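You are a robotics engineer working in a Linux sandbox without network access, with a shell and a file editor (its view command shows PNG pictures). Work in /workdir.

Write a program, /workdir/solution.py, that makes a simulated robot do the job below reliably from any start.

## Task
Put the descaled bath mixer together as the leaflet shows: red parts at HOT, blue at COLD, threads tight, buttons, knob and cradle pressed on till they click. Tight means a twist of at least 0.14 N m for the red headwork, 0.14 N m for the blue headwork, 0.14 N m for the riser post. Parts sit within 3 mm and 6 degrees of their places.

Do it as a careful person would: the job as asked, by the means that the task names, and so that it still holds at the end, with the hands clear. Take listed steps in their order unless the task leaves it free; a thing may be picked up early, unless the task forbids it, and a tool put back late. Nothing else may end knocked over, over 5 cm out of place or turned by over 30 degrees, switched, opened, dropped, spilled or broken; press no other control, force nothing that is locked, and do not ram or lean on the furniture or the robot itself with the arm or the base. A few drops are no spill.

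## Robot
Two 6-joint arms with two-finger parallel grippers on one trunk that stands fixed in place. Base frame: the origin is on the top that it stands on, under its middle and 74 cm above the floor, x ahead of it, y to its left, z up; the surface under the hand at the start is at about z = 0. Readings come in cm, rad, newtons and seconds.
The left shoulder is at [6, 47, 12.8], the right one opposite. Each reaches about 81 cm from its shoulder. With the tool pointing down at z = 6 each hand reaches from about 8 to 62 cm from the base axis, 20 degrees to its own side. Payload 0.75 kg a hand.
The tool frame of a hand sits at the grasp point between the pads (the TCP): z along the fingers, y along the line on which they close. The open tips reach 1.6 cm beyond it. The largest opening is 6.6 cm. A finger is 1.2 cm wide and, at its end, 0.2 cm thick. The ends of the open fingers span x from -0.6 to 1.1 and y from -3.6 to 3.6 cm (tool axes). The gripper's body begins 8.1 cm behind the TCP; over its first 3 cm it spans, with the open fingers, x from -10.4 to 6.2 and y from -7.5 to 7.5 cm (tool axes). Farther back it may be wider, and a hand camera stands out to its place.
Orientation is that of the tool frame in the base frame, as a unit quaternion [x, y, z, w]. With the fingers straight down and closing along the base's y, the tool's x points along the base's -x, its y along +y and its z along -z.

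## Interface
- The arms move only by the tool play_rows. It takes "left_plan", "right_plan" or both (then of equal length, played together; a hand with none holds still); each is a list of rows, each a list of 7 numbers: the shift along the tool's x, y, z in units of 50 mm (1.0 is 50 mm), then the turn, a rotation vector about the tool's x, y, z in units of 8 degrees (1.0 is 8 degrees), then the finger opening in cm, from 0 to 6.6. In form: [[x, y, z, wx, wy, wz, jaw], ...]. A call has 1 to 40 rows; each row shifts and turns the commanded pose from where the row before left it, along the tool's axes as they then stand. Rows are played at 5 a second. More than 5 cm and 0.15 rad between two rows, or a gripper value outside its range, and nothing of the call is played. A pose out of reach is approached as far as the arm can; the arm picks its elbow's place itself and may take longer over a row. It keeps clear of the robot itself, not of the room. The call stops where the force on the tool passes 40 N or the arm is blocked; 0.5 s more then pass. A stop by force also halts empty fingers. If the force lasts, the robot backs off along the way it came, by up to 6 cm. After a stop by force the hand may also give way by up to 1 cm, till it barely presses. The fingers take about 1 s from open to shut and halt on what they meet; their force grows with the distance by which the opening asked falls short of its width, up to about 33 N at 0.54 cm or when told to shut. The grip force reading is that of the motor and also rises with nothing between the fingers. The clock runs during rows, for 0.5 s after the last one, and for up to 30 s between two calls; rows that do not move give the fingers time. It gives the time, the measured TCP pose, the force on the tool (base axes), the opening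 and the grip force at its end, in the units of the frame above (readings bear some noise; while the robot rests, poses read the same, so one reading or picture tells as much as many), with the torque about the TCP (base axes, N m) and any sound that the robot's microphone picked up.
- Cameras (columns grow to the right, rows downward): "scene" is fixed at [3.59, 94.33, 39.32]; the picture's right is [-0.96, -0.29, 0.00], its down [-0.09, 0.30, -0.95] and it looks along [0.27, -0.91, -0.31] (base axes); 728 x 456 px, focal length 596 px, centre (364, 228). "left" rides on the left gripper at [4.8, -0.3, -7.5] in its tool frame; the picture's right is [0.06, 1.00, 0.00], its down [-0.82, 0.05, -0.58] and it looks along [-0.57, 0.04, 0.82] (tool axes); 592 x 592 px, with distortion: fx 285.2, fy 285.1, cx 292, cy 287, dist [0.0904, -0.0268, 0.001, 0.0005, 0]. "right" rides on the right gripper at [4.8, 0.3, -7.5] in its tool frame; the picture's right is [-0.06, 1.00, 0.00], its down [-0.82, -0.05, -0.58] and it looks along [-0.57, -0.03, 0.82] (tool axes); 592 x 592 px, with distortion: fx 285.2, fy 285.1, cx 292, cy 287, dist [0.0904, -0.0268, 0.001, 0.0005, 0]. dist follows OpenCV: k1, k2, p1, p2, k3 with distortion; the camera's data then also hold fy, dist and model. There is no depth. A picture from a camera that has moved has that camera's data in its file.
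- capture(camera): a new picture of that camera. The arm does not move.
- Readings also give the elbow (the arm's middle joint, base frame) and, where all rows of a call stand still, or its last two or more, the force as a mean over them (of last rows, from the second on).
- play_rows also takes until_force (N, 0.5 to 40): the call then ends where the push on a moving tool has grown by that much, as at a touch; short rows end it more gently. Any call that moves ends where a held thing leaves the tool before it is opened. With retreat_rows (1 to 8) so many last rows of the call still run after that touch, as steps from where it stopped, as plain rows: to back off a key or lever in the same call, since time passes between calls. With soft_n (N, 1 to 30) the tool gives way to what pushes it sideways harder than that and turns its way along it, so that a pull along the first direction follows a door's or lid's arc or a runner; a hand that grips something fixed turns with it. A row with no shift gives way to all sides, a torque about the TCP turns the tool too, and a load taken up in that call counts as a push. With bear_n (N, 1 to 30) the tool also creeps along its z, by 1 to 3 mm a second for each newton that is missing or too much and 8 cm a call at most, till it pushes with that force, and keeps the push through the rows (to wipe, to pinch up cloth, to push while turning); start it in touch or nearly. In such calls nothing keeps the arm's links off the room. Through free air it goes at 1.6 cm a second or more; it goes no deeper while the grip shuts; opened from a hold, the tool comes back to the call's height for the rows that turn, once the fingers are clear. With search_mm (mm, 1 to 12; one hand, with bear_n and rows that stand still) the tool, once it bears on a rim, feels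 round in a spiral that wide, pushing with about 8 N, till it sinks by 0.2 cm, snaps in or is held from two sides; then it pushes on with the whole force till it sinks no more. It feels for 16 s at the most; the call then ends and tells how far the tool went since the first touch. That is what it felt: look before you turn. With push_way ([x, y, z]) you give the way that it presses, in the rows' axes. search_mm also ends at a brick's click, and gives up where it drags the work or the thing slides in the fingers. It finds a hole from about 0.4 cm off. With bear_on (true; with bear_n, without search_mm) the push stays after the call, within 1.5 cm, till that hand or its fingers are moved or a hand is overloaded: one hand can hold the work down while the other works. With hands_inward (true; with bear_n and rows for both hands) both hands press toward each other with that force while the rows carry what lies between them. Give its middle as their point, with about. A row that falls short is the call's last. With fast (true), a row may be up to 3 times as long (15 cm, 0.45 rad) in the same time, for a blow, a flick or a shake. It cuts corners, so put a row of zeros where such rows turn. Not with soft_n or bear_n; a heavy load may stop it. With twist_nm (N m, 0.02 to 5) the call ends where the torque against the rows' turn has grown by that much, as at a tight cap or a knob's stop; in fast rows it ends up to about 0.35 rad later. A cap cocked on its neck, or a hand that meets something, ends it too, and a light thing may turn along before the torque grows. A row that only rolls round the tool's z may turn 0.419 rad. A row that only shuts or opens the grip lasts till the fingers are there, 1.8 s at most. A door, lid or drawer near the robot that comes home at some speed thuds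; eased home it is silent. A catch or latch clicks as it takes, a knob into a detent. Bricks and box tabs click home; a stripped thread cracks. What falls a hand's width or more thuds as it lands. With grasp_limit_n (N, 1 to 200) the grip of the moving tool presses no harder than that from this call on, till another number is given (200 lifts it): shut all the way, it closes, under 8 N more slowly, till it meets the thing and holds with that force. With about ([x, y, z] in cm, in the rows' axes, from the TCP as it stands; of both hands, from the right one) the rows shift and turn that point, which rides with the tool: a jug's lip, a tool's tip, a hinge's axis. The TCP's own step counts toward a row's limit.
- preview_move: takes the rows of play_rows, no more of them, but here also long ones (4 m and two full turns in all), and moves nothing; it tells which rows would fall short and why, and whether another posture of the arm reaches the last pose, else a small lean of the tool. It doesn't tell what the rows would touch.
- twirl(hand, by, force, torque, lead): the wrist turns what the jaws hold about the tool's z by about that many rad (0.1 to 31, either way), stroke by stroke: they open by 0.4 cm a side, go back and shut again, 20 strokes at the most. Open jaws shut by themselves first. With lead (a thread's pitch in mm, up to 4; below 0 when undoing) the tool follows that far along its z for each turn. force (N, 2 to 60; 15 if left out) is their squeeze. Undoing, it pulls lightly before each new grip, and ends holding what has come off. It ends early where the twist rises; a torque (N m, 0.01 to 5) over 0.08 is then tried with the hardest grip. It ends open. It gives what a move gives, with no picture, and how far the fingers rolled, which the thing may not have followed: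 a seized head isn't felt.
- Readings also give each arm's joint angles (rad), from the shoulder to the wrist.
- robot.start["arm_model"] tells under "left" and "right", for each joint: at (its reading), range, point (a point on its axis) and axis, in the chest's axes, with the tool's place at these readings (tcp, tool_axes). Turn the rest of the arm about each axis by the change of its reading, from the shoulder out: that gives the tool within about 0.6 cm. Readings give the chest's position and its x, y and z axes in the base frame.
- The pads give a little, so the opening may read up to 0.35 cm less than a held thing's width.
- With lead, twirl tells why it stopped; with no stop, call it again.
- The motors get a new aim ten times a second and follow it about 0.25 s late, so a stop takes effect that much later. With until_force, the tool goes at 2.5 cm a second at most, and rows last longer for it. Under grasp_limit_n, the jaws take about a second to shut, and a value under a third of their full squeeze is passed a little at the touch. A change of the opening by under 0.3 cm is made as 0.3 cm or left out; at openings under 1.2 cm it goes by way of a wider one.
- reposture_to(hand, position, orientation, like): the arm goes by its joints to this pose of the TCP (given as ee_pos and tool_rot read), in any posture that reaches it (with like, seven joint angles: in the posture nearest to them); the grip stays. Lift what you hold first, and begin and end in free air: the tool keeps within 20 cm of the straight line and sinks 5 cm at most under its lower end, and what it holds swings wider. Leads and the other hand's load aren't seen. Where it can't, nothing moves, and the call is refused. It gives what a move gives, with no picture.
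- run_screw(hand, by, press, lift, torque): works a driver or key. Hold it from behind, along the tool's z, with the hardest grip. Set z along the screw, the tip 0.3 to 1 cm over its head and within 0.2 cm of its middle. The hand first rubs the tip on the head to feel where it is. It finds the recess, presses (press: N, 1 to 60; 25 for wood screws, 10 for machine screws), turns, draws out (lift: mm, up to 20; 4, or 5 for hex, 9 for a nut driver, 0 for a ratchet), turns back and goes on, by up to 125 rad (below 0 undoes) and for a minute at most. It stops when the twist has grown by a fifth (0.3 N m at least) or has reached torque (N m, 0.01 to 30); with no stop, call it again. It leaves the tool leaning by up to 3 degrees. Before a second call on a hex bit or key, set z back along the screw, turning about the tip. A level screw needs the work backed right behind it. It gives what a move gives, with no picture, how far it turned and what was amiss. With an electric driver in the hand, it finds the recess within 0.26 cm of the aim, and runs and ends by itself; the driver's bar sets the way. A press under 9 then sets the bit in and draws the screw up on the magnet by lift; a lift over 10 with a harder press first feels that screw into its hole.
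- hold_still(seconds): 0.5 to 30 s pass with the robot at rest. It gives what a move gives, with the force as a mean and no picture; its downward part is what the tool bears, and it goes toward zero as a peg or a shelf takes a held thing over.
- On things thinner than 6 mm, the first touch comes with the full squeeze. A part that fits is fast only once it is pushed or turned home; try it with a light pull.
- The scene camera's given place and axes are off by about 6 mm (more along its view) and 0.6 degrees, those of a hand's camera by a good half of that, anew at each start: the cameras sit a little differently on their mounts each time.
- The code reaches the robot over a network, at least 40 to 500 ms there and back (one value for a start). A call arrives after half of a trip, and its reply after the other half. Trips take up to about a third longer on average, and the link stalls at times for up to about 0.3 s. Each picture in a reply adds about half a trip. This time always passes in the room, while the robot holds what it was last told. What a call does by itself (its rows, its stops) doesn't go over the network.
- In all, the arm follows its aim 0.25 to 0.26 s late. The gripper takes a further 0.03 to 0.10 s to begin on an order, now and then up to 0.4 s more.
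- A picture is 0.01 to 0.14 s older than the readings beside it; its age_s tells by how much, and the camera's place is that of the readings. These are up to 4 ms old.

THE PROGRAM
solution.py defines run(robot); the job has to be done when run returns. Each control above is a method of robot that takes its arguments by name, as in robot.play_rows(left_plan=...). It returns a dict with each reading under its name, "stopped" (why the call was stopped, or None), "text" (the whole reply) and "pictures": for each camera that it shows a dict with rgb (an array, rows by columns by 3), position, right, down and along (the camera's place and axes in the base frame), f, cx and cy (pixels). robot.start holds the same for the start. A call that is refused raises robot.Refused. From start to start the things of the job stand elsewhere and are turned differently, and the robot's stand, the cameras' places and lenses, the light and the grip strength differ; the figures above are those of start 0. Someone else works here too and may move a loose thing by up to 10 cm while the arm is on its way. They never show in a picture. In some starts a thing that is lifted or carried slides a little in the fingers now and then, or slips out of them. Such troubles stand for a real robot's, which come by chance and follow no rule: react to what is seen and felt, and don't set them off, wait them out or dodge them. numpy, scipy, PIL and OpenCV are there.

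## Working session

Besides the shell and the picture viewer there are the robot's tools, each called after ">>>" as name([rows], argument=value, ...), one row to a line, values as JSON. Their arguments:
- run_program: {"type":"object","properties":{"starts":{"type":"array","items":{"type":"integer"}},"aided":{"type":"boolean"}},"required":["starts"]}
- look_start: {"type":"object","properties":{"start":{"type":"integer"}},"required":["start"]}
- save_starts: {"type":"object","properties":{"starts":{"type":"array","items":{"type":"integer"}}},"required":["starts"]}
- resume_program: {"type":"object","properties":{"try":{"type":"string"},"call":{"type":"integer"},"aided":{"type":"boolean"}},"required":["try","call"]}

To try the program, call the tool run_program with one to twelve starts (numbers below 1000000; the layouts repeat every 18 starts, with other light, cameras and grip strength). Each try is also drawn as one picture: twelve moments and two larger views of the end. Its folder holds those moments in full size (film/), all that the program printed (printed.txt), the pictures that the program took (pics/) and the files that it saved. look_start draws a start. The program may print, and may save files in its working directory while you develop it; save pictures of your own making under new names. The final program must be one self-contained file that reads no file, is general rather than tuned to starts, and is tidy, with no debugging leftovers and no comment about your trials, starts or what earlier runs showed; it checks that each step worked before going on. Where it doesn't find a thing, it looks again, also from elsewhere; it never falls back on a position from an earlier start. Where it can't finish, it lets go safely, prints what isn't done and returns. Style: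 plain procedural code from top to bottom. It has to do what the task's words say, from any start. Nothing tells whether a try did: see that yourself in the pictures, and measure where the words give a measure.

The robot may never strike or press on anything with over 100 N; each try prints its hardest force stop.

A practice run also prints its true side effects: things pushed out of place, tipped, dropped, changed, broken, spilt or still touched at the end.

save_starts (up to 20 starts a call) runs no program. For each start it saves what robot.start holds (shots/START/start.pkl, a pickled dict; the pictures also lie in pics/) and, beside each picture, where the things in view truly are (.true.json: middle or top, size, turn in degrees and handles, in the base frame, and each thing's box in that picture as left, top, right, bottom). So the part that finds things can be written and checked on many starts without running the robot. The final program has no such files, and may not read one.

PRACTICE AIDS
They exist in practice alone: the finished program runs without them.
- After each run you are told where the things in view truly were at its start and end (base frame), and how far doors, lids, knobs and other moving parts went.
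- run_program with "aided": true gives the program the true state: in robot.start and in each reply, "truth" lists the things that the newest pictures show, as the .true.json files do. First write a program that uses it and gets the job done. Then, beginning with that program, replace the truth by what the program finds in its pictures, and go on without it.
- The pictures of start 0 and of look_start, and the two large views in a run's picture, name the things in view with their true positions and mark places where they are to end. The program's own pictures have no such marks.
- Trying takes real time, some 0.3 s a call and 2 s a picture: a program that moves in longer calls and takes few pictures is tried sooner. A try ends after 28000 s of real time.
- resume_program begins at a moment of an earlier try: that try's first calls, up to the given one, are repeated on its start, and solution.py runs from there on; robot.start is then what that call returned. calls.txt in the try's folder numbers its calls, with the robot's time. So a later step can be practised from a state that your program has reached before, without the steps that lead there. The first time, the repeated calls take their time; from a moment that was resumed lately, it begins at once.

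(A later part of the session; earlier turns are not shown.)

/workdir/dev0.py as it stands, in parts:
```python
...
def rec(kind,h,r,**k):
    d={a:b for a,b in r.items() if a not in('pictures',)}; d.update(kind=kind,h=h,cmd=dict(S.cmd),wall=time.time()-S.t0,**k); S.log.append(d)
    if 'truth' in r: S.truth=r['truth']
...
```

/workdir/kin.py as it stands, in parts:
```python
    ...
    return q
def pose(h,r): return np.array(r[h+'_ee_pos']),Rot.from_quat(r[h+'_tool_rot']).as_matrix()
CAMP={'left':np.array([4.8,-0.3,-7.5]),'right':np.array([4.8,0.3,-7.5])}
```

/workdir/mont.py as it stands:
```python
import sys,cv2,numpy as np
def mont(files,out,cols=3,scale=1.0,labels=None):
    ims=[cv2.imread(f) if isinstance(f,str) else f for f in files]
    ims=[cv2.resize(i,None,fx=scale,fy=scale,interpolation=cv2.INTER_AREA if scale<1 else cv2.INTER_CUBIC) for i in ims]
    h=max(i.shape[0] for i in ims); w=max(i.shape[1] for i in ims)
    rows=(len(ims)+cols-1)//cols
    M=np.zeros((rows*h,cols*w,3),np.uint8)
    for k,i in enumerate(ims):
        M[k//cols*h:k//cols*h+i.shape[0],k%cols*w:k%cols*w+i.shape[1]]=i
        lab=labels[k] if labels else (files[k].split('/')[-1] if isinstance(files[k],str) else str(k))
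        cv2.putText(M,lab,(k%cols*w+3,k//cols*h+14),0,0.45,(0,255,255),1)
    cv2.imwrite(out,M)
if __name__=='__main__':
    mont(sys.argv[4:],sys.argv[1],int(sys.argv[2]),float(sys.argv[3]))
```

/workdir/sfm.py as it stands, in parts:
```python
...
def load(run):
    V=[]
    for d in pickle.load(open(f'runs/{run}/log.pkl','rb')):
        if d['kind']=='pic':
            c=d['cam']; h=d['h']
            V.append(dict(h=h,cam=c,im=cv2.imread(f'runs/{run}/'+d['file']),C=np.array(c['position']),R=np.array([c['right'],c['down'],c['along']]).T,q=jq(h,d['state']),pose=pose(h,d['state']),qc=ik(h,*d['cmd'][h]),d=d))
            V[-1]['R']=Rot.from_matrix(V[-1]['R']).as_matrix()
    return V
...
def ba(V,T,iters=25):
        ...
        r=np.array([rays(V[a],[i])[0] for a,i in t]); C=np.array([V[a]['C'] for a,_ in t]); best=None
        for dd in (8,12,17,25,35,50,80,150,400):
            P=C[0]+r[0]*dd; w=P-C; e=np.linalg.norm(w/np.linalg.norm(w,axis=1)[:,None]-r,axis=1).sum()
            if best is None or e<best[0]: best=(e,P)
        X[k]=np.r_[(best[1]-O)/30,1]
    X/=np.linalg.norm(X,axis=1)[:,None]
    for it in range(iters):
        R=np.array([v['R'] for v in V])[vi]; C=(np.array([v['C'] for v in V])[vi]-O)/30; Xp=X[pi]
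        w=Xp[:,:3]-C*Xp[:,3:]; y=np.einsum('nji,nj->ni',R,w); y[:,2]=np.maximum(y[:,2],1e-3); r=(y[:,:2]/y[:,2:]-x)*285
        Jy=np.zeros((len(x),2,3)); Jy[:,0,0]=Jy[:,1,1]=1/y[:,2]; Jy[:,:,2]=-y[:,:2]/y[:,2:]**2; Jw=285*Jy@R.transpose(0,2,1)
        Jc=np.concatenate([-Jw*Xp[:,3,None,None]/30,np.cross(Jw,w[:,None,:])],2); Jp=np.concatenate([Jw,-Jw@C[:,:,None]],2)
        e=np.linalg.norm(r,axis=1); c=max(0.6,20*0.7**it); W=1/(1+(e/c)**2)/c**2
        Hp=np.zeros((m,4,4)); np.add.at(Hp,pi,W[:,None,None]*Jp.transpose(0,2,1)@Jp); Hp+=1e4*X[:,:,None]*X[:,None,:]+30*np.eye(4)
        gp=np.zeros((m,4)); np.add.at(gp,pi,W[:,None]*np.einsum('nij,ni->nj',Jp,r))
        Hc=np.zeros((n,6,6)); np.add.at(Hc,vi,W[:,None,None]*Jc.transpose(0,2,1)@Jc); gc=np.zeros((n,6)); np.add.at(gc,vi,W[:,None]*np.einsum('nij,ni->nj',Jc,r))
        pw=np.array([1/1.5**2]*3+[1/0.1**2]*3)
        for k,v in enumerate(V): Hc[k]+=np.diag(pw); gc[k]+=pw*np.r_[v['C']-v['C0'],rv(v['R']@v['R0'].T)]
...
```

View /workdir/v/a.png

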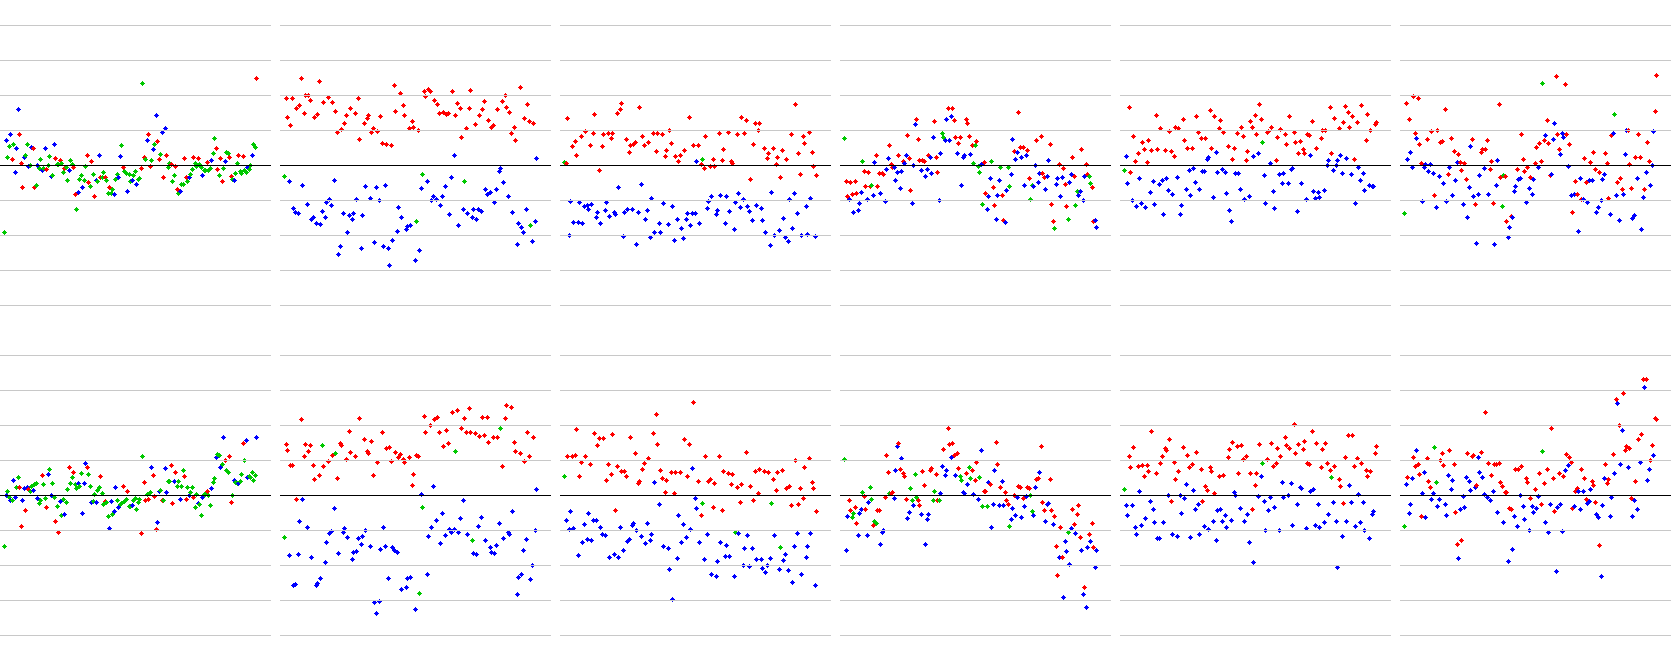

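```bash
cd /workdir
mkdir -p src; cat > src/p1_arm.py <<'E'
"""Puts the bath mixer together with two arms and their hand cameras.

Lengths are in cm and angles in rad.  A pose is a pair (position, rotation matrix).
"""
import cv2
import numpy as np
from scipy.linalg import block_diag
from scipy.spatial.transform import Rotation

HANDS = ("left", "right")
OPEN = 6.6
UP = np.array([0.0, 0.0, 1.0])
EYE = np.eye(3)
DOWN = np.diag([-1.0, 1.0, -1.0])
ORIGIN = (np.zeros(3), EYE)
ARM = {hand: {} for hand in HANDS}
JOB = {}


# ---------------------------------------------------------------- geometry

def vec(*values):
    return np.array(values, float)


def norm(v):
    return np.linalg.norm(v, axis=-1)


def unit(v):
    return v / np.maximum(norm(v), 1e-12)[..., None]


def rot_x(a):
    c, s = np.cos(a), np.sin(a)
    return np.array([[1, 0, 0], [0, c, -s], [0, s, c]])


def rot_y(a):
    c, s = np.cos(a), np.sin(a)
    return np.array([[c, 0, s], [0, 1, 0], [-s, 0, c]])


def rot_z(a):
    c, s = np.cos(a), np.sin(a)
    return np.array([[c, -s, 0], [s, c, 0], [0, 0, 1]])


def rot(v):
    return cv2.Rodrigues(np.array(v, float))[0]


def rotvec(R):
    return Rotation.from_matrix(R).as_rotvec()


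def swing(a, b):
    """The shortest rotation that takes direction a to direction b."""
    axis = np.cross(a, b)
    if norm(axis) < 1e-9:
        return EYE if a @ b > 0 else rot(np.pi * unit(np.cross(a, vec(0.6, 0.7, 0.4))))
    return rot(unit(axis) * np.arctan2(norm(axis), a @ b))


def angle(a, b):
    return np.arctan2(norm(np.cross(a, b)), a @ b)


def chain(a, b):
    return a[0] + a[1] @ b[0], a[1] @ b[1]


def inverse(a):
    return -a[1].T @ a[0], a[1].T


def carry(pose, points):
    return points @ pose[1].T + pose[0]


def local(pose, points):
    return (points - pose[0]) @ pose[1]


def shifted(pose, by):
    return pose[0] + by, pose[1]


def nudged(pose, step):
    return pose[0] + step[:3], rot(step[3:]) @ pose[1]


def gap(a, b):
    """The shift and the turn that lead from pose b to pose a."""
    return np.r_[a[0] - b[0], rotvec(a[1] @ b[1].T)]


def lever(r):
    """Maps a shift and a turn about some point to those about a point r away from it."""
    A = np.eye(6)
    A[:3, 3:] = np.cross(EYE, r).T
    return A


# ---------------------------------------------------------------- the arms' kinematics

def read_arm_model(start):
    for hand in HANDS:
        model = start["arm_model"][hand]
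        used = [j for j in range(7) if any(model["axis"][j])]
        frame, points, signs = ORIGIN, [], []
        for j, way in zip(used, (2, 1, 1, 2, 1, 2)):
            point, axis = vec(*model["point"][j]), unit(vec(*model["axis"][j]))
            points.append(carry(frame, point))
            signs.append(np.sign(frame[1][way] @ axis))
            back = rot(-axis * model["at"][j])
            frame = chain(frame, (point - back @ point, back))
        limits = np.array(model["range"])[used]
        ARM[hand].update(
            shoulder=vec(*start["chest position"]) + points[1], upper=(points[2] - points[1]) * vec(1, 0, 1),
            fore=norm(points[4] - points[2]), hand=norm(carry(frame, vec(*model["tcp"])) - points[4]),
            used=used, signs=vec(*signs), low=limits[:, 0], high=limits[:, 1],
            cal=np.zeros(24), play=np.zeros(6), finger_shift=np.zeros(3))


def links(hand, q):
    """The tool's pose, and each joint's axis and a point on it."""
    arm = ARM[hand]
    waist = rot_z(q[0])
    elbow = arm["shoulder"] + waist @ rot_y(q[1]) @ arm["upper"]
    fore = waist @ rot_y(q[1] + q[2]) @ rot_z(q[3])
    wrist = elbow + arm["fore"] * fore[:, 2]
    R = fore @ rot_y(q[4]) @ rot_z(q[5])
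    axes = np.array([UP, waist[:, 1], waist[:, 1], fore[:, 2], fore[:, 1], R[:, 2]])
    points = np.array([arm["shoulder"], arm["shoulder"], elbow, wrist, wrist, wrist])
    return (wrist + arm["hand"] * R[:, 2], R), axes, points


def forward(hand, q):
    return links(hand, q)[0]


def jacobian(hand, q, point=None):
    pose, axes, points = links(hand, q)
    return np.vstack([np.cross(axes, (pose[0] if point is None else point) - points).T, axes.T])


def solve(hand, pose):
    """The joint angles for a tool pose, elbow up; None when it is too far."""
    arm = ARM[hand]
    w = pose[0] - arm["hand"] * pose[1][:, 2] - arm["shoulder"]
    upper, fore = norm(arm["upper"]), arm["fore"]
    c = (w @ w - upper ** 2 - fore ** 2) / (2 * upper * fore)
    if abs(c) > 1:
        return None
    bend, crank = np.arccos(c), np.arctan2(arm["upper"][0], arm["upper"][2])
    waist = np.arctan2(w[1], w[0])
    lift = np.arctan2(np.hypot(w[0], w[1]), w[2]) - np.arctan2(fore * np.sin(bend), upper + fore * c)
    M = (rot_z(waist) @ rot_y(lift + bend)).T @ pose[1]
    return vec(waist, lift - crank, bend + crank, np.arctan2(M[1, 2], M[0, 2]),
               np.arccos(np.clip(M[2, 2], -1, 1)), np.arctan2(M[2, 1], -M[2, 0]))


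def weight_torques(hand, q):
    """Roughly what the arm's own weight loads each joint with, in N m."""
    pose, axes, points = links(hand, q)
    spots = np.array([0.3 * points[1] + 0.7 * points[2], 0.65 * points[2] + 0.35 * points[3],
                      0.15 * points[2] + 0.85 * points[3], carry(pose, vec(0, 0, -15)), carry(pose, vec(-1, 0, -10))])
    kilos = np.triu(np.ones((6, 5)), -1) * vec(0.8, 0.3, 0.4, 0.1, 0.6)
    moments = kilos @ spots - kilos.sum(1)[:, None] * points
    return 0.0981 * (moments[:, 0] * axes[:, 1] - moments[:, 1] * axes[:, 0])


def joint_error(hand, q, play):
    """How far the joints truly are from their readings: offset, sag under weight, and backlash."""
    cal = ARM[hand]["cal"]
    return cal[:6] + cal[6:12] * weight_torques(hand, q) + cal[12:18] * play


def true_tool(hand, q, play):
    return forward(hand, q + joint_error(hand, q, play))


def camera_mount(hand):
    arm = ARM[hand]
    return nudged(arm["mount"], arm["cal"][18:])
E
cat > src/p3_calib.py <<'E'


# ---------------------------------------------------------------- pictures and self-calibration

CAL_SPREAD = np.r_[0.02, 0.02, 0.02, 0.07, 0.04, 0.07,
                   1e-5, 0.002, 0.005, 0.012, 0.012, 1e-5,
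                   [0.0015] * 6, [0.3] * 3, [0.004] * 3]
VIEW_SPREAD = np.r_[[0.04] * 3, [0.0015] * 3]


def read_pose(hand, reply):
    return vec(*reply[hand + "_ee_pos"]), Rotation.from_quat(reply[hand + "_tool_rot"]).as_matrix()


def picture_pose(picture):
    axes = np.array([picture["right"], picture["down"], picture["along"]]).T
    return vec(*picture["position"]), Rotation.from_matrix(axes).as_matrix()


def read_camera(hand, start):
    picture = start["pictures"][hand]
    height, width = picture["rgb"].shape[:2]
    K = np.array([[picture["f"], 0, picture["cx"]], [0, picture.get("fy", picture["f"]), picture["cy"]], [0, 0, 1]])
    ideal = K.copy()
    ideal[1, 1] = K[0, 0]
    maps = cv2.initUndistortRectifyMap(K, vec(*picture.get("dist", [0] * 5)), None, ideal, (width, height), cv2.CV_32FC1)
    ARM[hand].update(
        mount=chain(inverse(read_pose(hand, start)), picture_pose(picture)), f=K[0, 0], centre=K[:2, 2], maps=maps,
        inside=(maps[0] > 2) & (maps[0] < width - 3) & (maps[1] > 2) & (maps[1] < height - 3))


def make_view(hand, picture, jaw):
    arm = ARM[hand]
    view = {"hand": hand, "jaw": jaw, "play": arm["play"].copy(),
            "q": solve(hand, chain(picture_pose(picture), inverse(arm["mount"]))),
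            "rgb": cv2.remap(picture["rgb"], *arm["maps"], cv2.INTER_CUBIC, borderMode=cv2.BORDER_REPLICATE)}
    view["camera"] = expected_camera(view)
    return view


def expected_camera(view):
    return chain(true_tool(view["hand"], view["q"], view["play"]), camera_mount(view["hand"]))


def project(view, points):
    """Pixels and depths of points that are given in the camera's frame."""
    arm = ARM[view["hand"]]
    depth = np.maximum(points[..., 2], 0.5)
    return arm["f"] * points[..., :2] / depth[..., None] + arm["centre"], depth


def sight(view, pixels):
    """The directions in which pixels look, in the base frame."""
    arm = ARM[view["hand"]]
    flat = (pixels - arm["centre"]) / arm["f"]
    return unit(np.concatenate([flat, np.ones_like(flat[..., :1])], -1) @ view["camera"][1].T)


def find_features(view):
    grey = cv2.cvtColor(view["rgb"], cv2.COLOR_RGB2GRAY)
    free = cv2.erode(clear_pixels(view).astype(np.uint8), np.ones((21, 21), np.uint8))
    spots, looks = cv2.SIFT_create(1500, contrastThreshold=0.012).detectAndCompute(grey, free)
    view["spots"] = np.array([spot.pt for spot in spots]) - 0.25
    view["looks"] = np.sqrt(looks / looks.sum(1, keepdims=True))


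def match_features(a, b):
    alike = a["looks"] @ b["looks"].T
    i, j = np.arange(len(alike)), alike.argmax(1)
    best, mutual = alike[i, j], alike.argmax(0)[j] == i
    alike[i, j] = 0
    good = mutual & (1 - best < 0.64 * (1 - alike.max(1)))
    return i[good], j[good]


def link_features(views, matches, tolerance):
    """Groups the matches that agree with the cameras' places into tracks of one point each."""
    parent = {}

    def root(node):
        while parent.setdefault(node, node) != node:
            node = parent[node]
        return node

    for (a, b), (i, j) in matches.items():
        one, two = sight(views[a], views[a]["spots"][i]), sight(views[b], views[b]["spots"][j])
        base = unit(views[a]["camera"][0] - views[b]["camera"][0])
        n1, n2 = np.cross(one, base), np.cross(two, base)
        miss = (n1 * two).sum(1) / np.sqrt((n1 ** 2 + n2 ** 2).sum(1))
        good = (abs(miss) < tolerance) & ((two - one) @ base > -tolerance) & ((n1 * n2).sum(1) > 0)
        i, j = i[good], j[good]
        if tolerance > 0.05:
            if len(i) < 12:
                continue
            rays = [local(views[k]["camera"], views[k]["camera"][0] + r[good]) for k, r in ((a, one), (b, two))]
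            agree = cv2.findEssentialMat(*[r[:, :2] / r[:, 2:] for r in rays], EYE, cv2.RANSAC, 0.999, 0.0035)[1]
            if agree is None or agree.sum() < 12:
                continue
            i, j = i[agree[:, 0] > 0], j[agree[:, 0] > 0]
        for m, n in zip(i, j):
            parent[root((a, m))] = root((b, n))
    tracks = {}
    for node in list(parent):
        tracks.setdefault(root(node), []).append(node)
    least = 3 if tolerance > 0.005 else 2
    return [track for track in tracks.values() if len(track) >= least and len({k for k, _ in track}) == len(track)]


def calibration_slopes(view):
    """How the camera's pose depends on the calibration of its arm."""
    hand, q = view["hand"], view["q"]
    J = jacobian(hand, q + joint_error(hand, q, view["play"]), view["camera"][0])
    R = true_tool(hand, q, view["play"])[1]
    return np.hstack([J, J * weight_torques(hand, q), J * view["play"], block_diag(R, R)])


def adjust_bundle(views, tracks, rounds, widest):
    """Fits the cameras' poses, the points seen and both arms' calibrations to the tracks."""
    seen = np.array([k for track in tracks for k, _ in track])
    which = np.array([n for n, track in enumerate(tracks) for _ in track])
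    pixels = np.array([views[k]["spots"][i] for track in tracks for k, i in track])
    f = np.array([ARM[view["hand"]]["f"] for view in views])[seen, None]
    flat = (pixels - np.array([ARM[view["hand"]]["centre"] for view in views])[seen]) / f
    count, size = len(views), 30.0
    middle = np.mean([view["camera"][0] for view in views], 0)

    def cameras():
        return ((np.array([view["camera"][0] for view in views])[seen] - middle) / size,
                np.array([view["camera"][1] for view in views])[seen])

    def total(index, values, length):
        out = np.zeros((length,) + values.shape[1:])
        np.add.at(out, index, values)
        return out

    C, R = cameras()
    rays = unit(np.einsum("nij,nj->ni", R, np.c_[flat, np.ones(len(flat))]))
    first = np.unique(which, return_index=True)[1]
    guesses = C[first, None] + rays[first, None] * np.geomspace(0.25, 15, 16)[:, None]
    miss = total(which, norm(unit(guesses[which] - C[:, None]) - rays[:, None]), len(tracks))
    X = unit(np.c_[guesses[np.arange(len(tracks)), miss.argmin(1)], np.ones(len(tracks))])
    for turn in range(rounds):
        C, R = cameras()
        w = X[which, :3] - C * X[which, 3:]
        y = np.einsum("nji,nj->ni", R, w)
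        y[:, 2] = np.maximum(y[:, 2], 1e-3)
        error = f * (y[:, :2] / y[:, 2:] - flat)
        slope = np.concatenate([np.eye(2) / y[:, 2, None, None], -(y[:, :2] / y[:, 2:] ** 2)[:, :, None]], 2)
        slope = f[:, None] * slope @ R.transpose(0, 2, 1)
        width = max(0.6, widest * 0.7 ** turn)
        weight = 1 / np.sqrt(width ** 2 + (error ** 2).sum(1))[:, None, None]
        Jc = weight * np.concatenate([-slope * X[which, 3, None, None] / size, np.cross(slope, w[:, None])], 2)
        Jp = weight * np.concatenate([slope, -slope @ C[:, :, None]], 2)
        r = weight * error[:, :, None]
        JcT, JpT = Jc.transpose(0, 2, 1), Jp.transpose(0, 2, 1)
        give = np.linalg.inv(total(which, JpT @ Jp, len(X)) + 1e4 * X[:, :, None] * X[:, None] + 10 * np.eye(4))
        pull = total(which, JpT @ r, len(X))
        B, BG = np.zeros((2, count, 6, len(X), 4))
        B[seen, :, which] = JcT @ Jp
        BG[seen, :, which] = JcT @ Jp @ give[which]
        B, BG = B.reshape(6 * count, -1), BG.reshape(6 * count, -1)
        spread = np.tile(CAL_SPREAD, 2)
        H = block_diag(block_diag(*total(seen, JcT @ Jc, count)) - BG @ B.T, np.diag(spread ** -2))
        g = np.r_[total(seen, JcT @ r, count).ravel() - BG @ pull.ravel(),
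                  np.concatenate([ARM[hand]["cal"] for hand in HANDS]) / spread ** 2]
        for k, view in enumerate(views):
            A, at = np.zeros((6, len(g))), 6 * count + 24 * HANDS.index(view["hand"])
            A[:, 6 * k:6 * k + 6], A[:, at:at + 24] = np.eye(6), -calibration_slopes(view)
            A /= VIEW_SPREAD[:, None]
            H += A.T @ A
            g += A.T @ (gap(view["camera"], expected_camera(view)) / VIEW_SPREAD)
        for k, hand in enumerate(HANDS):
            if "mount_seen" in ARM[hand]:
                at = slice(6 * count + 24 * k + 18, 6 * count + 24 * k + 24)
                value, firmness = ARM[hand]["mount_seen"]
                H[at, at] += firmness
                g[at] += firmness @ (ARM[hand]["cal"][18:] - value)
        step = -np.linalg.solve(H, g)
        X = unit(X - (give @ (pull + (B.T @ step[:6 * count]).reshape(-1, 4, 1)))[:, :, 0])
        for view, part in zip(views, step[:6 * count].reshape(-1, 6)):
            view["camera"] = nudged(view["camera"], part)
        for hand, part in zip(HANDS, step[6 * count:].reshape(2, -1)):
            ARM[hand]["cal"] = ARM[hand]["cal"] + part
    JOB["cal_cov"] = np.linalg.inv(H)[6 * count:, 6 * count:]  #DEV
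    return np.bincount(seen[norm(error) < 1.2], minlength=count)


def calibrate(views):
    """Finds the arms' errors from what the pictures have in common; tells each picture's support."""
    for view in views:
        if "spots" not in view:
            find_features(view)
    matches = {(a, b): match_features(views[a], views[b]) for a in range(len(views)) for b in range(a)}
    for tolerance, rounds, widest in ((0.2, 16, 30), (0.015, 10, 6), (0.004, 8, 3)):
        tracks = link_features(views, matches, tolerance)
        if len(tracks) < 30:
            return np.zeros(len(views))
        support = adjust_bundle(views, tracks, rounds, widest)
    return support
E
cat > lib.py <<'E'
"""dev: load the src modules into one namespace, plus helpers for old recordings"""
import os
os.environ.setdefault('OMP_NUM_THREADS','1'); os.environ.setdefault('OPENBLAS_NUM_THREADS','1')
import glob,pickle,sys,time
def dbg(*a,**k): pass
for _f in sorted(glob.glob('/workdir/src/p*.py')): exec(compile(open(_f).read(),_f,'exec'))
np.set_printoptions(precision=2,suppress=True,linewidth=170); cv2.setNumThreads(1)
from mont import mont
deg=np.degrees; rad=np.radians
if 'clear_pixels' not in globals():
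    def clear_pixels(v):
        m=ARM[v['hand']]['inside'].astype(np.uint8)
        cv2.fillPoly(m,[np.array([[0,235],[205,205],[205,250],[60,592],[0,592]]),np.array([[592,235],[378,205],[378,250],[510,592],[592,592]])],0); return m>0
def load_old(run):
    st=pickle.load(open(f'/workdir/shots/{run.split("start")[1]}/start.pkl','rb')); read_arm_model(st)
    for h in HANDS: read_camera(h,st); ARM[h].pop('mount_seen',None)
    V=[]; prev={}
    for d in pickle.load(open(f'/workdir/runs/{run}/log.pkl','rb')):
        h=d['h']
        if d['kind']=='play':
            q=solve(h,read_pose(h,d))
            if h in prev: ARM[h]['play']=np.clip(ARM[h]['play']+(q-prev[h])/0.004,-1,1)
            prev[h]=q
        else:
            pic=dict(d['cam'],rgb=cv2.imread(f'/workdir/runs/{run}/'+d['file'])[:,:,::-1].copy())
            v=make_view(h,pic,6.6); v['thing']=d.get('thing'); v['truth']=d.get('truth'); v['name']=run[4:]+' '+d['file'][2:5]; V.append(v)
    return V
def load_cal(run):
    V=load_old(run); cal,cams=pickle.load(open(f'/workdir/runs/{run}/cal.pkl','rb'))
    for h in HANDS: ARM[h]['cal']=cal[h]
    for v,c in zip(V,cams): v['camera']=c
    return V
E
cat > t_cal.py <<'E'
from lib import *
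for run in sys.argv[1:]:
    V=load_old(run); t=time.time(); s=calibrate(V)
    E=np.array([gap(v['camera'],expected_camera(v)) for v in V])
    print(run,'t %.1f'%(time.time()-t),'support',s.min(),np.median(s),'res mm',E[:,:3].std(0)*10,deg(E[:,3:]).std(0))
    for h in HANDS: c=ARM[h]['cal']; print('  ',h,deg(c[:6]),deg(c[6:12]),deg(c[12:18]),c[18:21],deg(c[21:]))
    pickle.dump(({h:ARM[h]['cal'] for h in HANDS},[v['camera'] for v in V]),open(f'runs/{run}/cal.pkl','wb'))
E
python3 t_cal.py 005_start0 005_start2 006_start1 > a.txt & python3 t_cal.py 005_start11 006_start14 >b.txt; wait; cat a.txt b.txt
```

```text
005_start0 t 26.1 support 124 403.5 res mm [0.45 0.54 0.6 ] [0.13 0.09 0.14]
   left [-0.62  0.53 -0.69  0.27 -2.11 -6.41] [ 0.   -0.05  0.02  0.85  0.19 -0.  ] [-0.08 -0.07 -0.12 -0.11 -0.09 -0.17] [-0.42 -0.04  0.46] [ 0.1  -0.35 -0.02]
   right [ 2.03  1.11 -0.81 -6.88 -0.46 -2.73] [ 0.   -0.05  0.06  0.5   0.6  -0.  ] [-0.08 -0.09 -0.17 -0.12 -0.09 -0.06] [ 0.22  0.05 -0.25] [-0.2   0.06 -0.01]
005_start2 t 28.0 support 81 347.5 res mm [0.13 0.13 0.14] [0.02 0.03 0.03]
   left [ 0.44 -0.14  0.13 -1.63 -0.93 -0.6 ] [ 0.    0.01 -0.06 -0.15 -0.14 -0.  ] [ 0.    0.   -0.   -0.    0.   -0.01] [0.07 0.27 0.33] [ 0.05  0.01 -0.02]
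   right [-0.09  0.19 -0.27 -0.27 -0.43  0.1 ] [ 0.    0.    0.01 -0.33 -0.12 -0.  ] [ 0.01  0.   -0.02  0.01 -0.   -0.01] [-0.04  0.1   0.23] [ 0.12 -0.09 -0.  ]
006_start1 t 16.1 support 5 188.0 res mm [0.2  0.18 0.23] [0.05 0.04 0.03]
   left [ 1.85 -0.25  0.29 -5.35 -0.33 -0.97] [ 0.   -0.   -0.1  -0.48 -0.38 -0.  ] [ 0.01 -0.    0.   -0.02  0.    0.  ] [-0.21 -0.26  0.34] [ 0.18 -0.06  0.01]
   right [ 0.15 -0.14 -0.05  0.1  -1.24  2.42] [ 0.    0.01 -0.   -0.09 -0.08 -0.  ] [ 0.   -0.   -0.   -0.01  0.    0.03] [-0.2   0.27 -0.05] [ 0.    0.06 -0.01]
005_start11 t 22.7 support 59 298.0 res mm [0.26 0.21 0.21] [0.04 0.03 0.04]
   left [ 0.82 -0.38 -0.02 -2.78 -1.84 -1.7 ] [ 0.    0.03 -0.07  0.38 -0.04 -0.  ] [ 0.   -0.01 -0.05 -0.01 -0.04 -0.01] [ 0.25  0.42 -0.08] [-0.15 -0.15 -0.03]
   right [-1.26 -0.29  0.08  2.51 -1.11 -6.73] [ 0.    0.02  0.   -0.28 -0.09  0.  ] [ 0.02 -0.   -0.03 -0.01 -0.01 -0.01] [-0.37 -0.03 -0.42] [ 0.22 -0.36 -0.02]
006_start14 t 19.2 support 11 224.0 res mm [0.16 0.14 0.17] [0.03 0.03 0.02]
   left [ 0.26 -0.03 -0.74  1.08  1.76  3.63] [ 0.    0.03  0.18  0.13 -0.13 -0.  ] [ 0.   -0.   -0.    0.01 -0.    0.04] [ 0.33  0.35 -0.68] [ 0.02 -0.09 -0.01]
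   right [ 0.11 -0.12  0.31  1.72 -1.31  4.29] [ 0.    0.   -0.03 -0.18  0.    0.  ] [ 0.01 -0.    0.    0.01  0.    0.  ] [ 0.33 -0.1  -0.58] [-0.25  0.25  0.02]
```

```bash
cd /workdir
cat > t_fing.py <<'E'
from lib import *
ims=[]; out={}
for run in ('005_start0','005_start2','005_start11','006_start1','006_start14'):
    V=load_cal(run)
    for h in HANDS:
        S=np.array([v['rgb'] for v in V if v['hand']==h]); m=np.median(S,0).astype(np.uint8)
        out[run,h]=(m,camera_mount(h),ARM[h]['mount'],ARM[h]['f'],ARM[h]['centre'])
pickle.dump(out,open('fing.pkl','wb'))
m,cam,_,f,c=out['005_start11','left']
g=(255*(m/255.)**0.5).astype(np.uint8)[:,:,::-1]
g=cv2.resize(g,None,fx=2,fy=2,interpolation=cv2.INTER_CUBIC)
for y in(-3.3,3.3):
  for x in(-0.6,0,0.6,1.1):
    for z in (1.6,0,-2):
        X=local(cam,vec(x,y,z)); u=(f*X[:2]/X[2]+c)*2+0.5; cv2.circle(g,(int(u[0]),int(u[1])),2,(0,0,255) if z==1.6 else (0,255,0),-1)
cv2.imwrite('v/a.png',g[300:])
E
python3 t_fing.py
```

```text
(no output)
```

View /workdir/v/a.png

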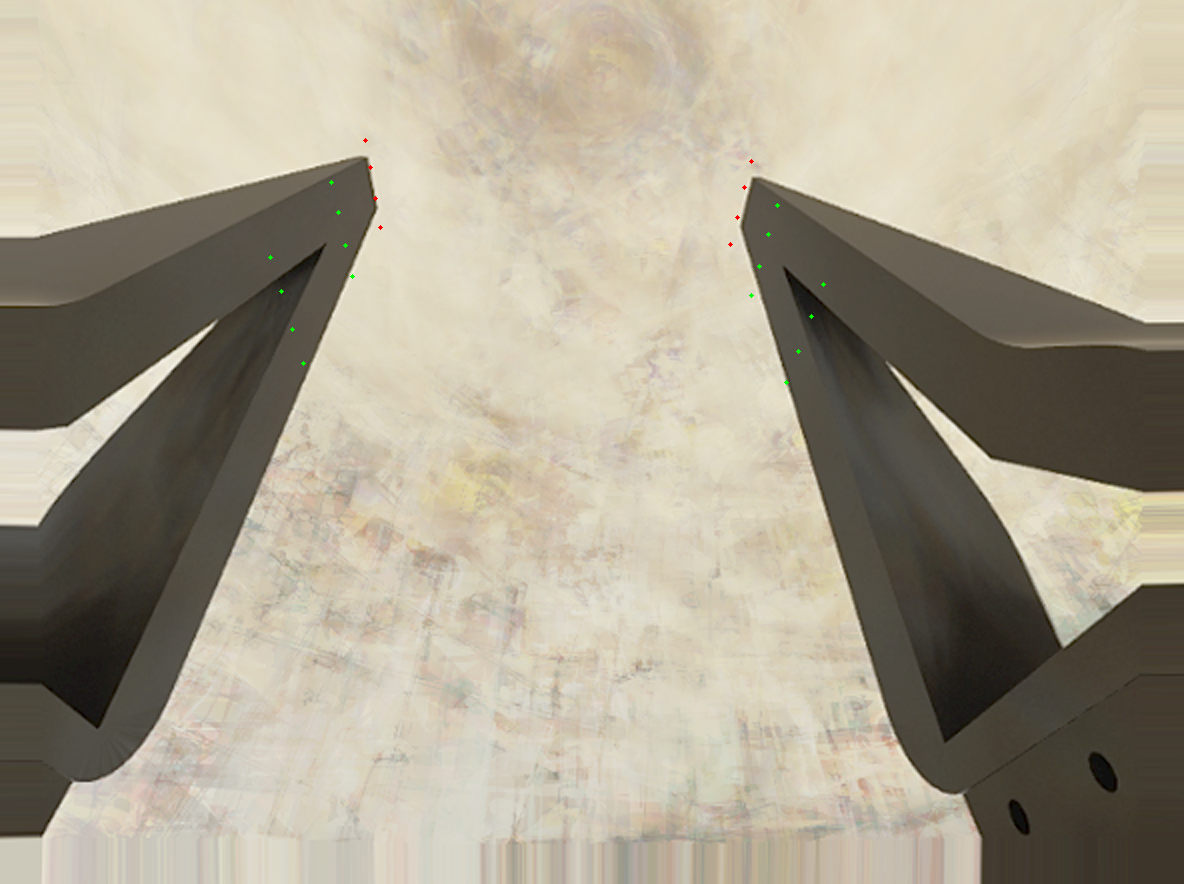

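```bash
cd /workdir; cat > src/p2_motion.py <<'E'


# ---------------------------------------------------------------- moving the arms
# The joints are soft and have friction: a joint only follows once its command is a band's width
# ahead of it.  "lag" is how far each command is ahead, and every move makes up for it.

STIFFNESS = vec(43, 265, 227, 10.4, 37, 10.4)


def friction(hand, q):
    """The middle and the half width of the band by which each command may lead its joint."""
    load = weight_torques(hand, q)
    return (vec(0, -2.9 * load[1], 0, 22 * load[3], 5 * load[4], 0) / 1000,
            vec(1.8, 9.5 + 1.7 * abs(load[1]), 9.5, 3.8, 6.5, 5.5) / 1000)


def take_readings(reply):
    for hand in HANDS:
        arm = ARM[hand]
        q = solve(hand, read_pose(hand, reply))
        joints = vec(*reply[hand + "_joint angles"])[arm["used"]] * arm["signs"]
        q = joints if q is None or abs(q - joints).max() > 0.02 else q
        arm["play"] = np.clip(arm["play"] + (q - arm.get("q", q)) / 0.003, -1, 1)
        arm.update(q=q, opening=reply[hand + "_opening"], force=vec(*reply[hand + "_ft_force"]),
                   torque=vec(*reply[hand + "_torque"]))
    JOB["reply"] = reply


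def tool(hand):
    """Where the tool truly is."""
    return true_tool(hand, ARM[hand]["q"], ARM[hand]["play"])


def joints_for(hand, pose):
    """The joint readings at which the tool truly is at this pose."""
    q = solve(hand, pose)
    if q is None:
        return None
    return q - joint_error(hand, q - ARM[hand]["cal"][:6], ARM[hand]["play"])


def send(hand, aims, jaw=None, **options):
    """Plays a row for each commanded set of joint angles."""
    arm = ARM[hand]
    arm["jaw"] = arm["jaw"] if jaw is None else float(np.clip(jaw, 0, OPEN))
    last = arm["q"] + friction(hand, arm["q"])[0] + arm["lag"]
    pose, rows = forward(hand, last), []
    for aim in aims:
        whole = gap(forward(hand, aim), pose)
        count = int(max(norm(whole[:3]) / 4.0, norm(whole[3:]) / 0.125)) + 1
        if abs(aim - last)[:5].max() < 1e-9:
            count = int(abs(aim - last)[5] / 0.3) + 1
        for k in range(1, count + 1):
            new = forward(hand, last + (aim - last) * k / count)
            step = chain(inverse(pose), new)
            rows.append([*map(float, np.r_[step[0] / 5, np.degrees(rotvec(step[1])) / 8]), arm["jaw"]])
            pose = new
        last = aim
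    for k in range(0, len(rows), 40):
        reply = JOB["robot"].play_rows(**{hand + "_plan": rows[k:k + 40]}, **options)
        take_readings(reply)
        if reply["stopped"]:
            dbg("stopped", reply["stopped"])  #DEV
            arm["lag"] = np.zeros(6)
            return False
    arm["lag"] = last - arm["q"] - friction(hand, arm["q"])[0]
    return True


def follow(hand, path, jaw=None, rest=1, free=True, least=0.0006, **options):
    """Takes the joints through a list of readings, making up for their friction."""
    arm = ARM[hand]
    at, aims = arm["q"].copy(), []
    side = np.clip(arm["lag"] / friction(hand, at)[1], -1, 1)
    moved = np.zeros(6, bool)
    for q in path:
        moves = abs(q - at) > least
        side, at, moved = np.where(moves, np.sign(q - at), side), np.where(moves, q, at), moved | moves
        middle, band = friction(hand, at)
        aims.append(at + middle + side * band)
    start = arm["q"]
    done = send(hand, aims + aims[-1:] * rest, jaw, **options)
    dbg("follow", hand, np.round(1000 * (arm["q"] - start)), np.round(1000 * (arm["q"] - at), 1), level=2)  #DEV
    if done and free:
        went = moved & (abs(arm["q"] - start) > 0.0012) | (abs(arm["lag"]) > band) & (abs(arm["lag"]) < band + 0.02)
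        arm["lag"] = np.where(went, np.where(moved, side, np.sign(arm["lag"])) * band, arm["lag"])
    return done


def joint_line(hand, start, end):
    count = 1
    while True:
        path = [start + (end - start) * k / count for k in range(count + 1)]
        poses = [forward(hand, q) for q in path]
        steps = np.array([gap(a, b) for a, b in zip(poses, poses[1:])])
        over = max(norm(steps[:, :3]).max() / 3.2, norm(steps[:, 3:]).max() / 0.11)
        if over <= 1:
            return path[1:]
        count = max(count + 1, int(count * over))


def straight_line(hand, start, end, step=1.5):
    """Joint readings along a straight line between two true poses; None where it leaves the arm's reach."""
    whole = gap(end, start)
    count = int(max(norm(whole[:3]) / step, norm(whole[3:]) / 0.08)) + 1
    path = [joints_for(hand, nudged(start, whole * k / count)) for k in range(1, count + 1)]
    return None if any(q is None for q in path) else path


def set_jaw(hand, opening, **options):
    arm = ARM[hand]
    aim = arm["q"] + friction(hand, arm["q"])[0] + arm["lag"]
    send(hand, [aim, aim], opening, **options)


def look(hand):
    reply = JOB["robot"].capture(camera=hand)
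    return make_view(hand, reply["pictures"][hand], ARM[hand]["opening"])


def begin(robot):
    JOB["robot"] = robot
    read_arm_model(robot.start)
    take_readings(robot.start)
    for hand in HANDS:
        read_camera(hand, robot.start)
        ARM[hand].update(lag=np.zeros(6), jaw=min(OPEN, ARM[hand]["opening"]))


def camera_at(hand, place, yaw, lean=0.0, side=0.0):
    """The tool pose with the camera at a place, looking toward yaw, leaning up and sideways."""
    R = rot_z(yaw) @ rot_y(-lean) @ rot_x(side) @ DOWN
    return place - R @ ARM[hand]["mount"][0], R
E
cat > devhook.py <<'E'
"""dev: wraps the robot so that every call and reply is recorded; dbg() goes to dbg.txt"""
import pickle,time,os,cv2,numpy as np
T0=time.time(); REC=[]; LAST={'t':0.0,'n':0,'truth':None}
def dbg(*a,level=1):
    with np.printoptions(precision=2,suppress=True,linewidth=220):
        s=' '.join(('%.3g'%x if isinstance(x,(float,np.floating)) else str(x)) for x in a)
    with open('dbg.txt','a') as f: f.write(('  ' if level>1 else '')+'[%d %.0fs] '%(LAST['n'],LAST['t'])+s+'\n')
def keep(name,k,r):
    d={a:b for a,b in r.items() if a!='pictures'}; d['pictures']={}
    for c,p in r.get('pictures',{}).items():
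        f='im%04d_%s.png'%(LAST['n'],c[0]); cv2.imwrite(f,p['rgb'][:,:,::-1]); d['pictures'][c]=dict({a:b for a,b in p.items() if a!='rgb'},file=f)
    LAST['t']=r.get('time',LAST['t']); LAST['truth']=r.get('truth',LAST['truth'])
    with open('rec.pkl','ab') as f: pickle.dump((LAST['n'],name,k,d,time.time()-T0),f)
def stash(kind,**k):
    with open('stash.pkl','ab') as f: pickle.dump((LAST['n'],kind,k),f)
class Wrap:
    def __init__(s,robot): s.r=robot; s.start=robot.start; s.Refused=robot.Refused; keep('start',{},robot.start)
    def __getattr__(s,name):
        def f(**k):
            r=getattr(s.r,name)(**k); LAST['n']+=1; keep(name,k,r); return r
        return f
E
cat > build.py <<'E'
"""build.py [main.py]  -> dev solution.py ; build.py final -> clean solution.py"""
import sys,glob,re
src=''.join(open(f).read() for f in sorted(glob.glob('/workdir/src/p*.py')))
if sys.argv[1:]==['final']:
    out=''.join(l for l in src.splitlines(True) if not l.rstrip().endswith('#DEV'))
else:
    main=open(sys.argv[1]).read() if len(sys.argv)>1 else ''
    out=("import os,sys\nos.environ['OMP_NUM_THREADS']=os.environ['OPENBLAS_NUM_THREADS']='1'\nsys.path.insert(0,'/workdir')\nfrom devhook import *\n"+src+'\ncv2.setNumThreads(1)\n'+main+
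         "\n_run=run\ndef run(robot):\n    try: _run(Wrap(robot))\n    finally: dbg('END wall',round(time.time()-T0),'cpu',round(time.process_time()))\n")
compile(out,'solution.py','exec'); open('/workdir/solution.py','w').write(out); print('built',len(out.splitlines()),'lines')
E
cat >> src/p3_calib.py <<'E'


SURVEY = ((13, 30, 29, 0, -5, 0), (19, 37, 27, -90, 5, 10), (27, 33, 30, 0, -12, -12), (37, 40, 28, -60, -5, 0),
          (41, 30, 29, 30, -15, 0), (40, 25, 27, 140, -5, -8), (29, 13, 28, 80, 0, 0), (21, 7, 29, 5, -8, 0),
          (29, 13, 29, -65, -5, 5))


def survey_poses(hand):
    """Views over the hand's half of the table that also work all of its joints."""
    s = np.sign(ARM[hand]["shoulder"][1])
    return [camera_at(hand, vec(x, s * y, z), *np.radians([s * yaw, lean, s * side]))
            for x, y, z, yaw, lean, side in SURVEY]
E
cat > m_survey.py <<'E'
def run(robot):
    begin(robot)
    park={h:solve(h,(vec(20,np.sign(ARM[h]['shoulder'][1])*44,24),DOWN)) for h in HANDS}
    def go(h,q,**k): follow(h,joint_line(h,ARM[h]['q'],q),**k)
    def shot(h,tag):
        v=look(h); stash('view',tag=tag,hand=h,q=v['q'],play=v['play'],jaw=v['jaw'],other=dict(q=ARM['left']['q'],jaw=ARM['left']['opening']))
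    go('right',park['right'])
    for h in HANDS:
        for p in survey_poses(h): go(h,solve(h,p)); shot(h,'survey')
        go(h,park[h])
    if abs(robot.start['left_ee_pos'][0]-31.33)<0.3:
        for h in HANDS:
            go(h,solve(h,(vec(15,np.sign(ARM[h]['shoulder'][1])*14,12),rot_y(0.3)@DOWN)))
            for j in (6.6,4.0,2.0,0.6,0):
                set_jaw(h,j); dbg('jaw',j,ARM[h]['opening']); shot(h,'jaw')
            set_jaw(h,6.6); go(h,park[h])
        for cam,yaw,lean in ((vec(27,-10,24),rad(90),rad(55)),(vec(27,-7,16),rad(90),rad(65))):
            go('right',solve('right',camera_at('right',cam,yaw,lean)))
            for y,j in ((0,6.6),(90,6.6),(90,1.0),(45,1.0),(-90,1.0)):
                go('left',solve('left',(vec(27,17,18),rot_z(rad(y))@DOWN)),jaw=j); shot('right','grip')
        h='left'; rng=np.random.default_rng(0); base=(vec(33,12,18),DOWN)
        go('right',park['right'])
        for k in range(8):
            tgt=shifted(base,rng.normal(0,1.5,3)); q=joints_for(h,tgt)
            for it in range(3):
                follow(h,[q],rest=0 if k%2 else 1); dbg('fine',k,it,10*(tool(h)[0]-tgt[0]))
rad=np.radians
E
python3 - <<'E'
from lib import *
st=pickle.load(open('shots/0/start.pkl','rb'))
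class R: start=st
begin(R)
for h in HANDS:
    for p in survey_poses(h): print(h,p[0],solve(h,p))
for cam,yaw,lean in ((vec(27,-10,24),rad(90),rad(55)),(vec(27,-7,16),rad(90),rad(65))): p=camera_at('right',cam,yaw,lean); print(p[0],solve('right',p))
E
python3 build.py m_survey.py
```

```text
left [17.06 30.29 21.11] [-0.92 -0.49  2.1  -0.07  1.59 -0.92]
left [20.59 31.64 20.1 ] [-0.89 -0.61  2.22  0.08  1.36  0.67]
left [30.09 31.73 21.78] [-0.38 -0.18  1.84 -0.27  1.6  -0.39]
left [39.29 36.63 20.11] [-0.33  0.01  1.65  0.06  1.55  0.71]
left [43.13 31.57 20.53] [-0.3   0.26  1.32 -0.19  1.74 -0.84]
left [37.37 28.19 19.14] [-0.61 -0.04  1.75  0.14  1.34 -3.09]
left [29.53 17.71 20.5 ] [-0.89  0.06  1.58  0.    1.51 -2.29]
left [24.61  7.61 20.91] [-1.07  0.3   1.23 -0.13  1.66 -1.17]
left [31.58  9.71 21.16] [-1.01  0.38  1.1   0.1   1.73  0.14]
right [ 17.08 -30.41  21.33] [ 0.91 -0.49  2.09  0.07  1.6   0.91]
right [ 20.67 -31.67  20.33] [ 0.88 -0.61  2.21 -0.08  1.37 -0.67]
right [ 30.13 -31.88  21.96] [ 0.37 -0.18  1.83  0.27  1.61  0.39]
right [ 39.39 -36.67  20.33] [ 0.33  0.01  1.64 -0.06  1.55 -0.71]
right [ 43.12 -31.69  20.73] [0.3  0.26 1.32 0.19 1.74 0.84]
right [ 37.27 -28.09  19.34] [ 0.62 -0.04  1.74 -0.14  1.34  3.09]
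right [ 29.42 -17.73  20.71] [0.9  0.05 1.57 0.   1.51 2.29]
right [24.62 -7.73 21.12] [1.07 0.3  1.23 0.13 1.67 1.17]
right [31.67 -9.74 21.39] [ 1.01  0.39  1.08 -0.1   1.74 -0.14]
[27.41 -1.31 23.7 ] [ 0.94  0.04  1.77  0.89  0.67 -1.16]
[27.41  1.61 17.21] [ 0.96  0.19  1.92  1.61  0.55 -1.9 ]
built 568 lines
```

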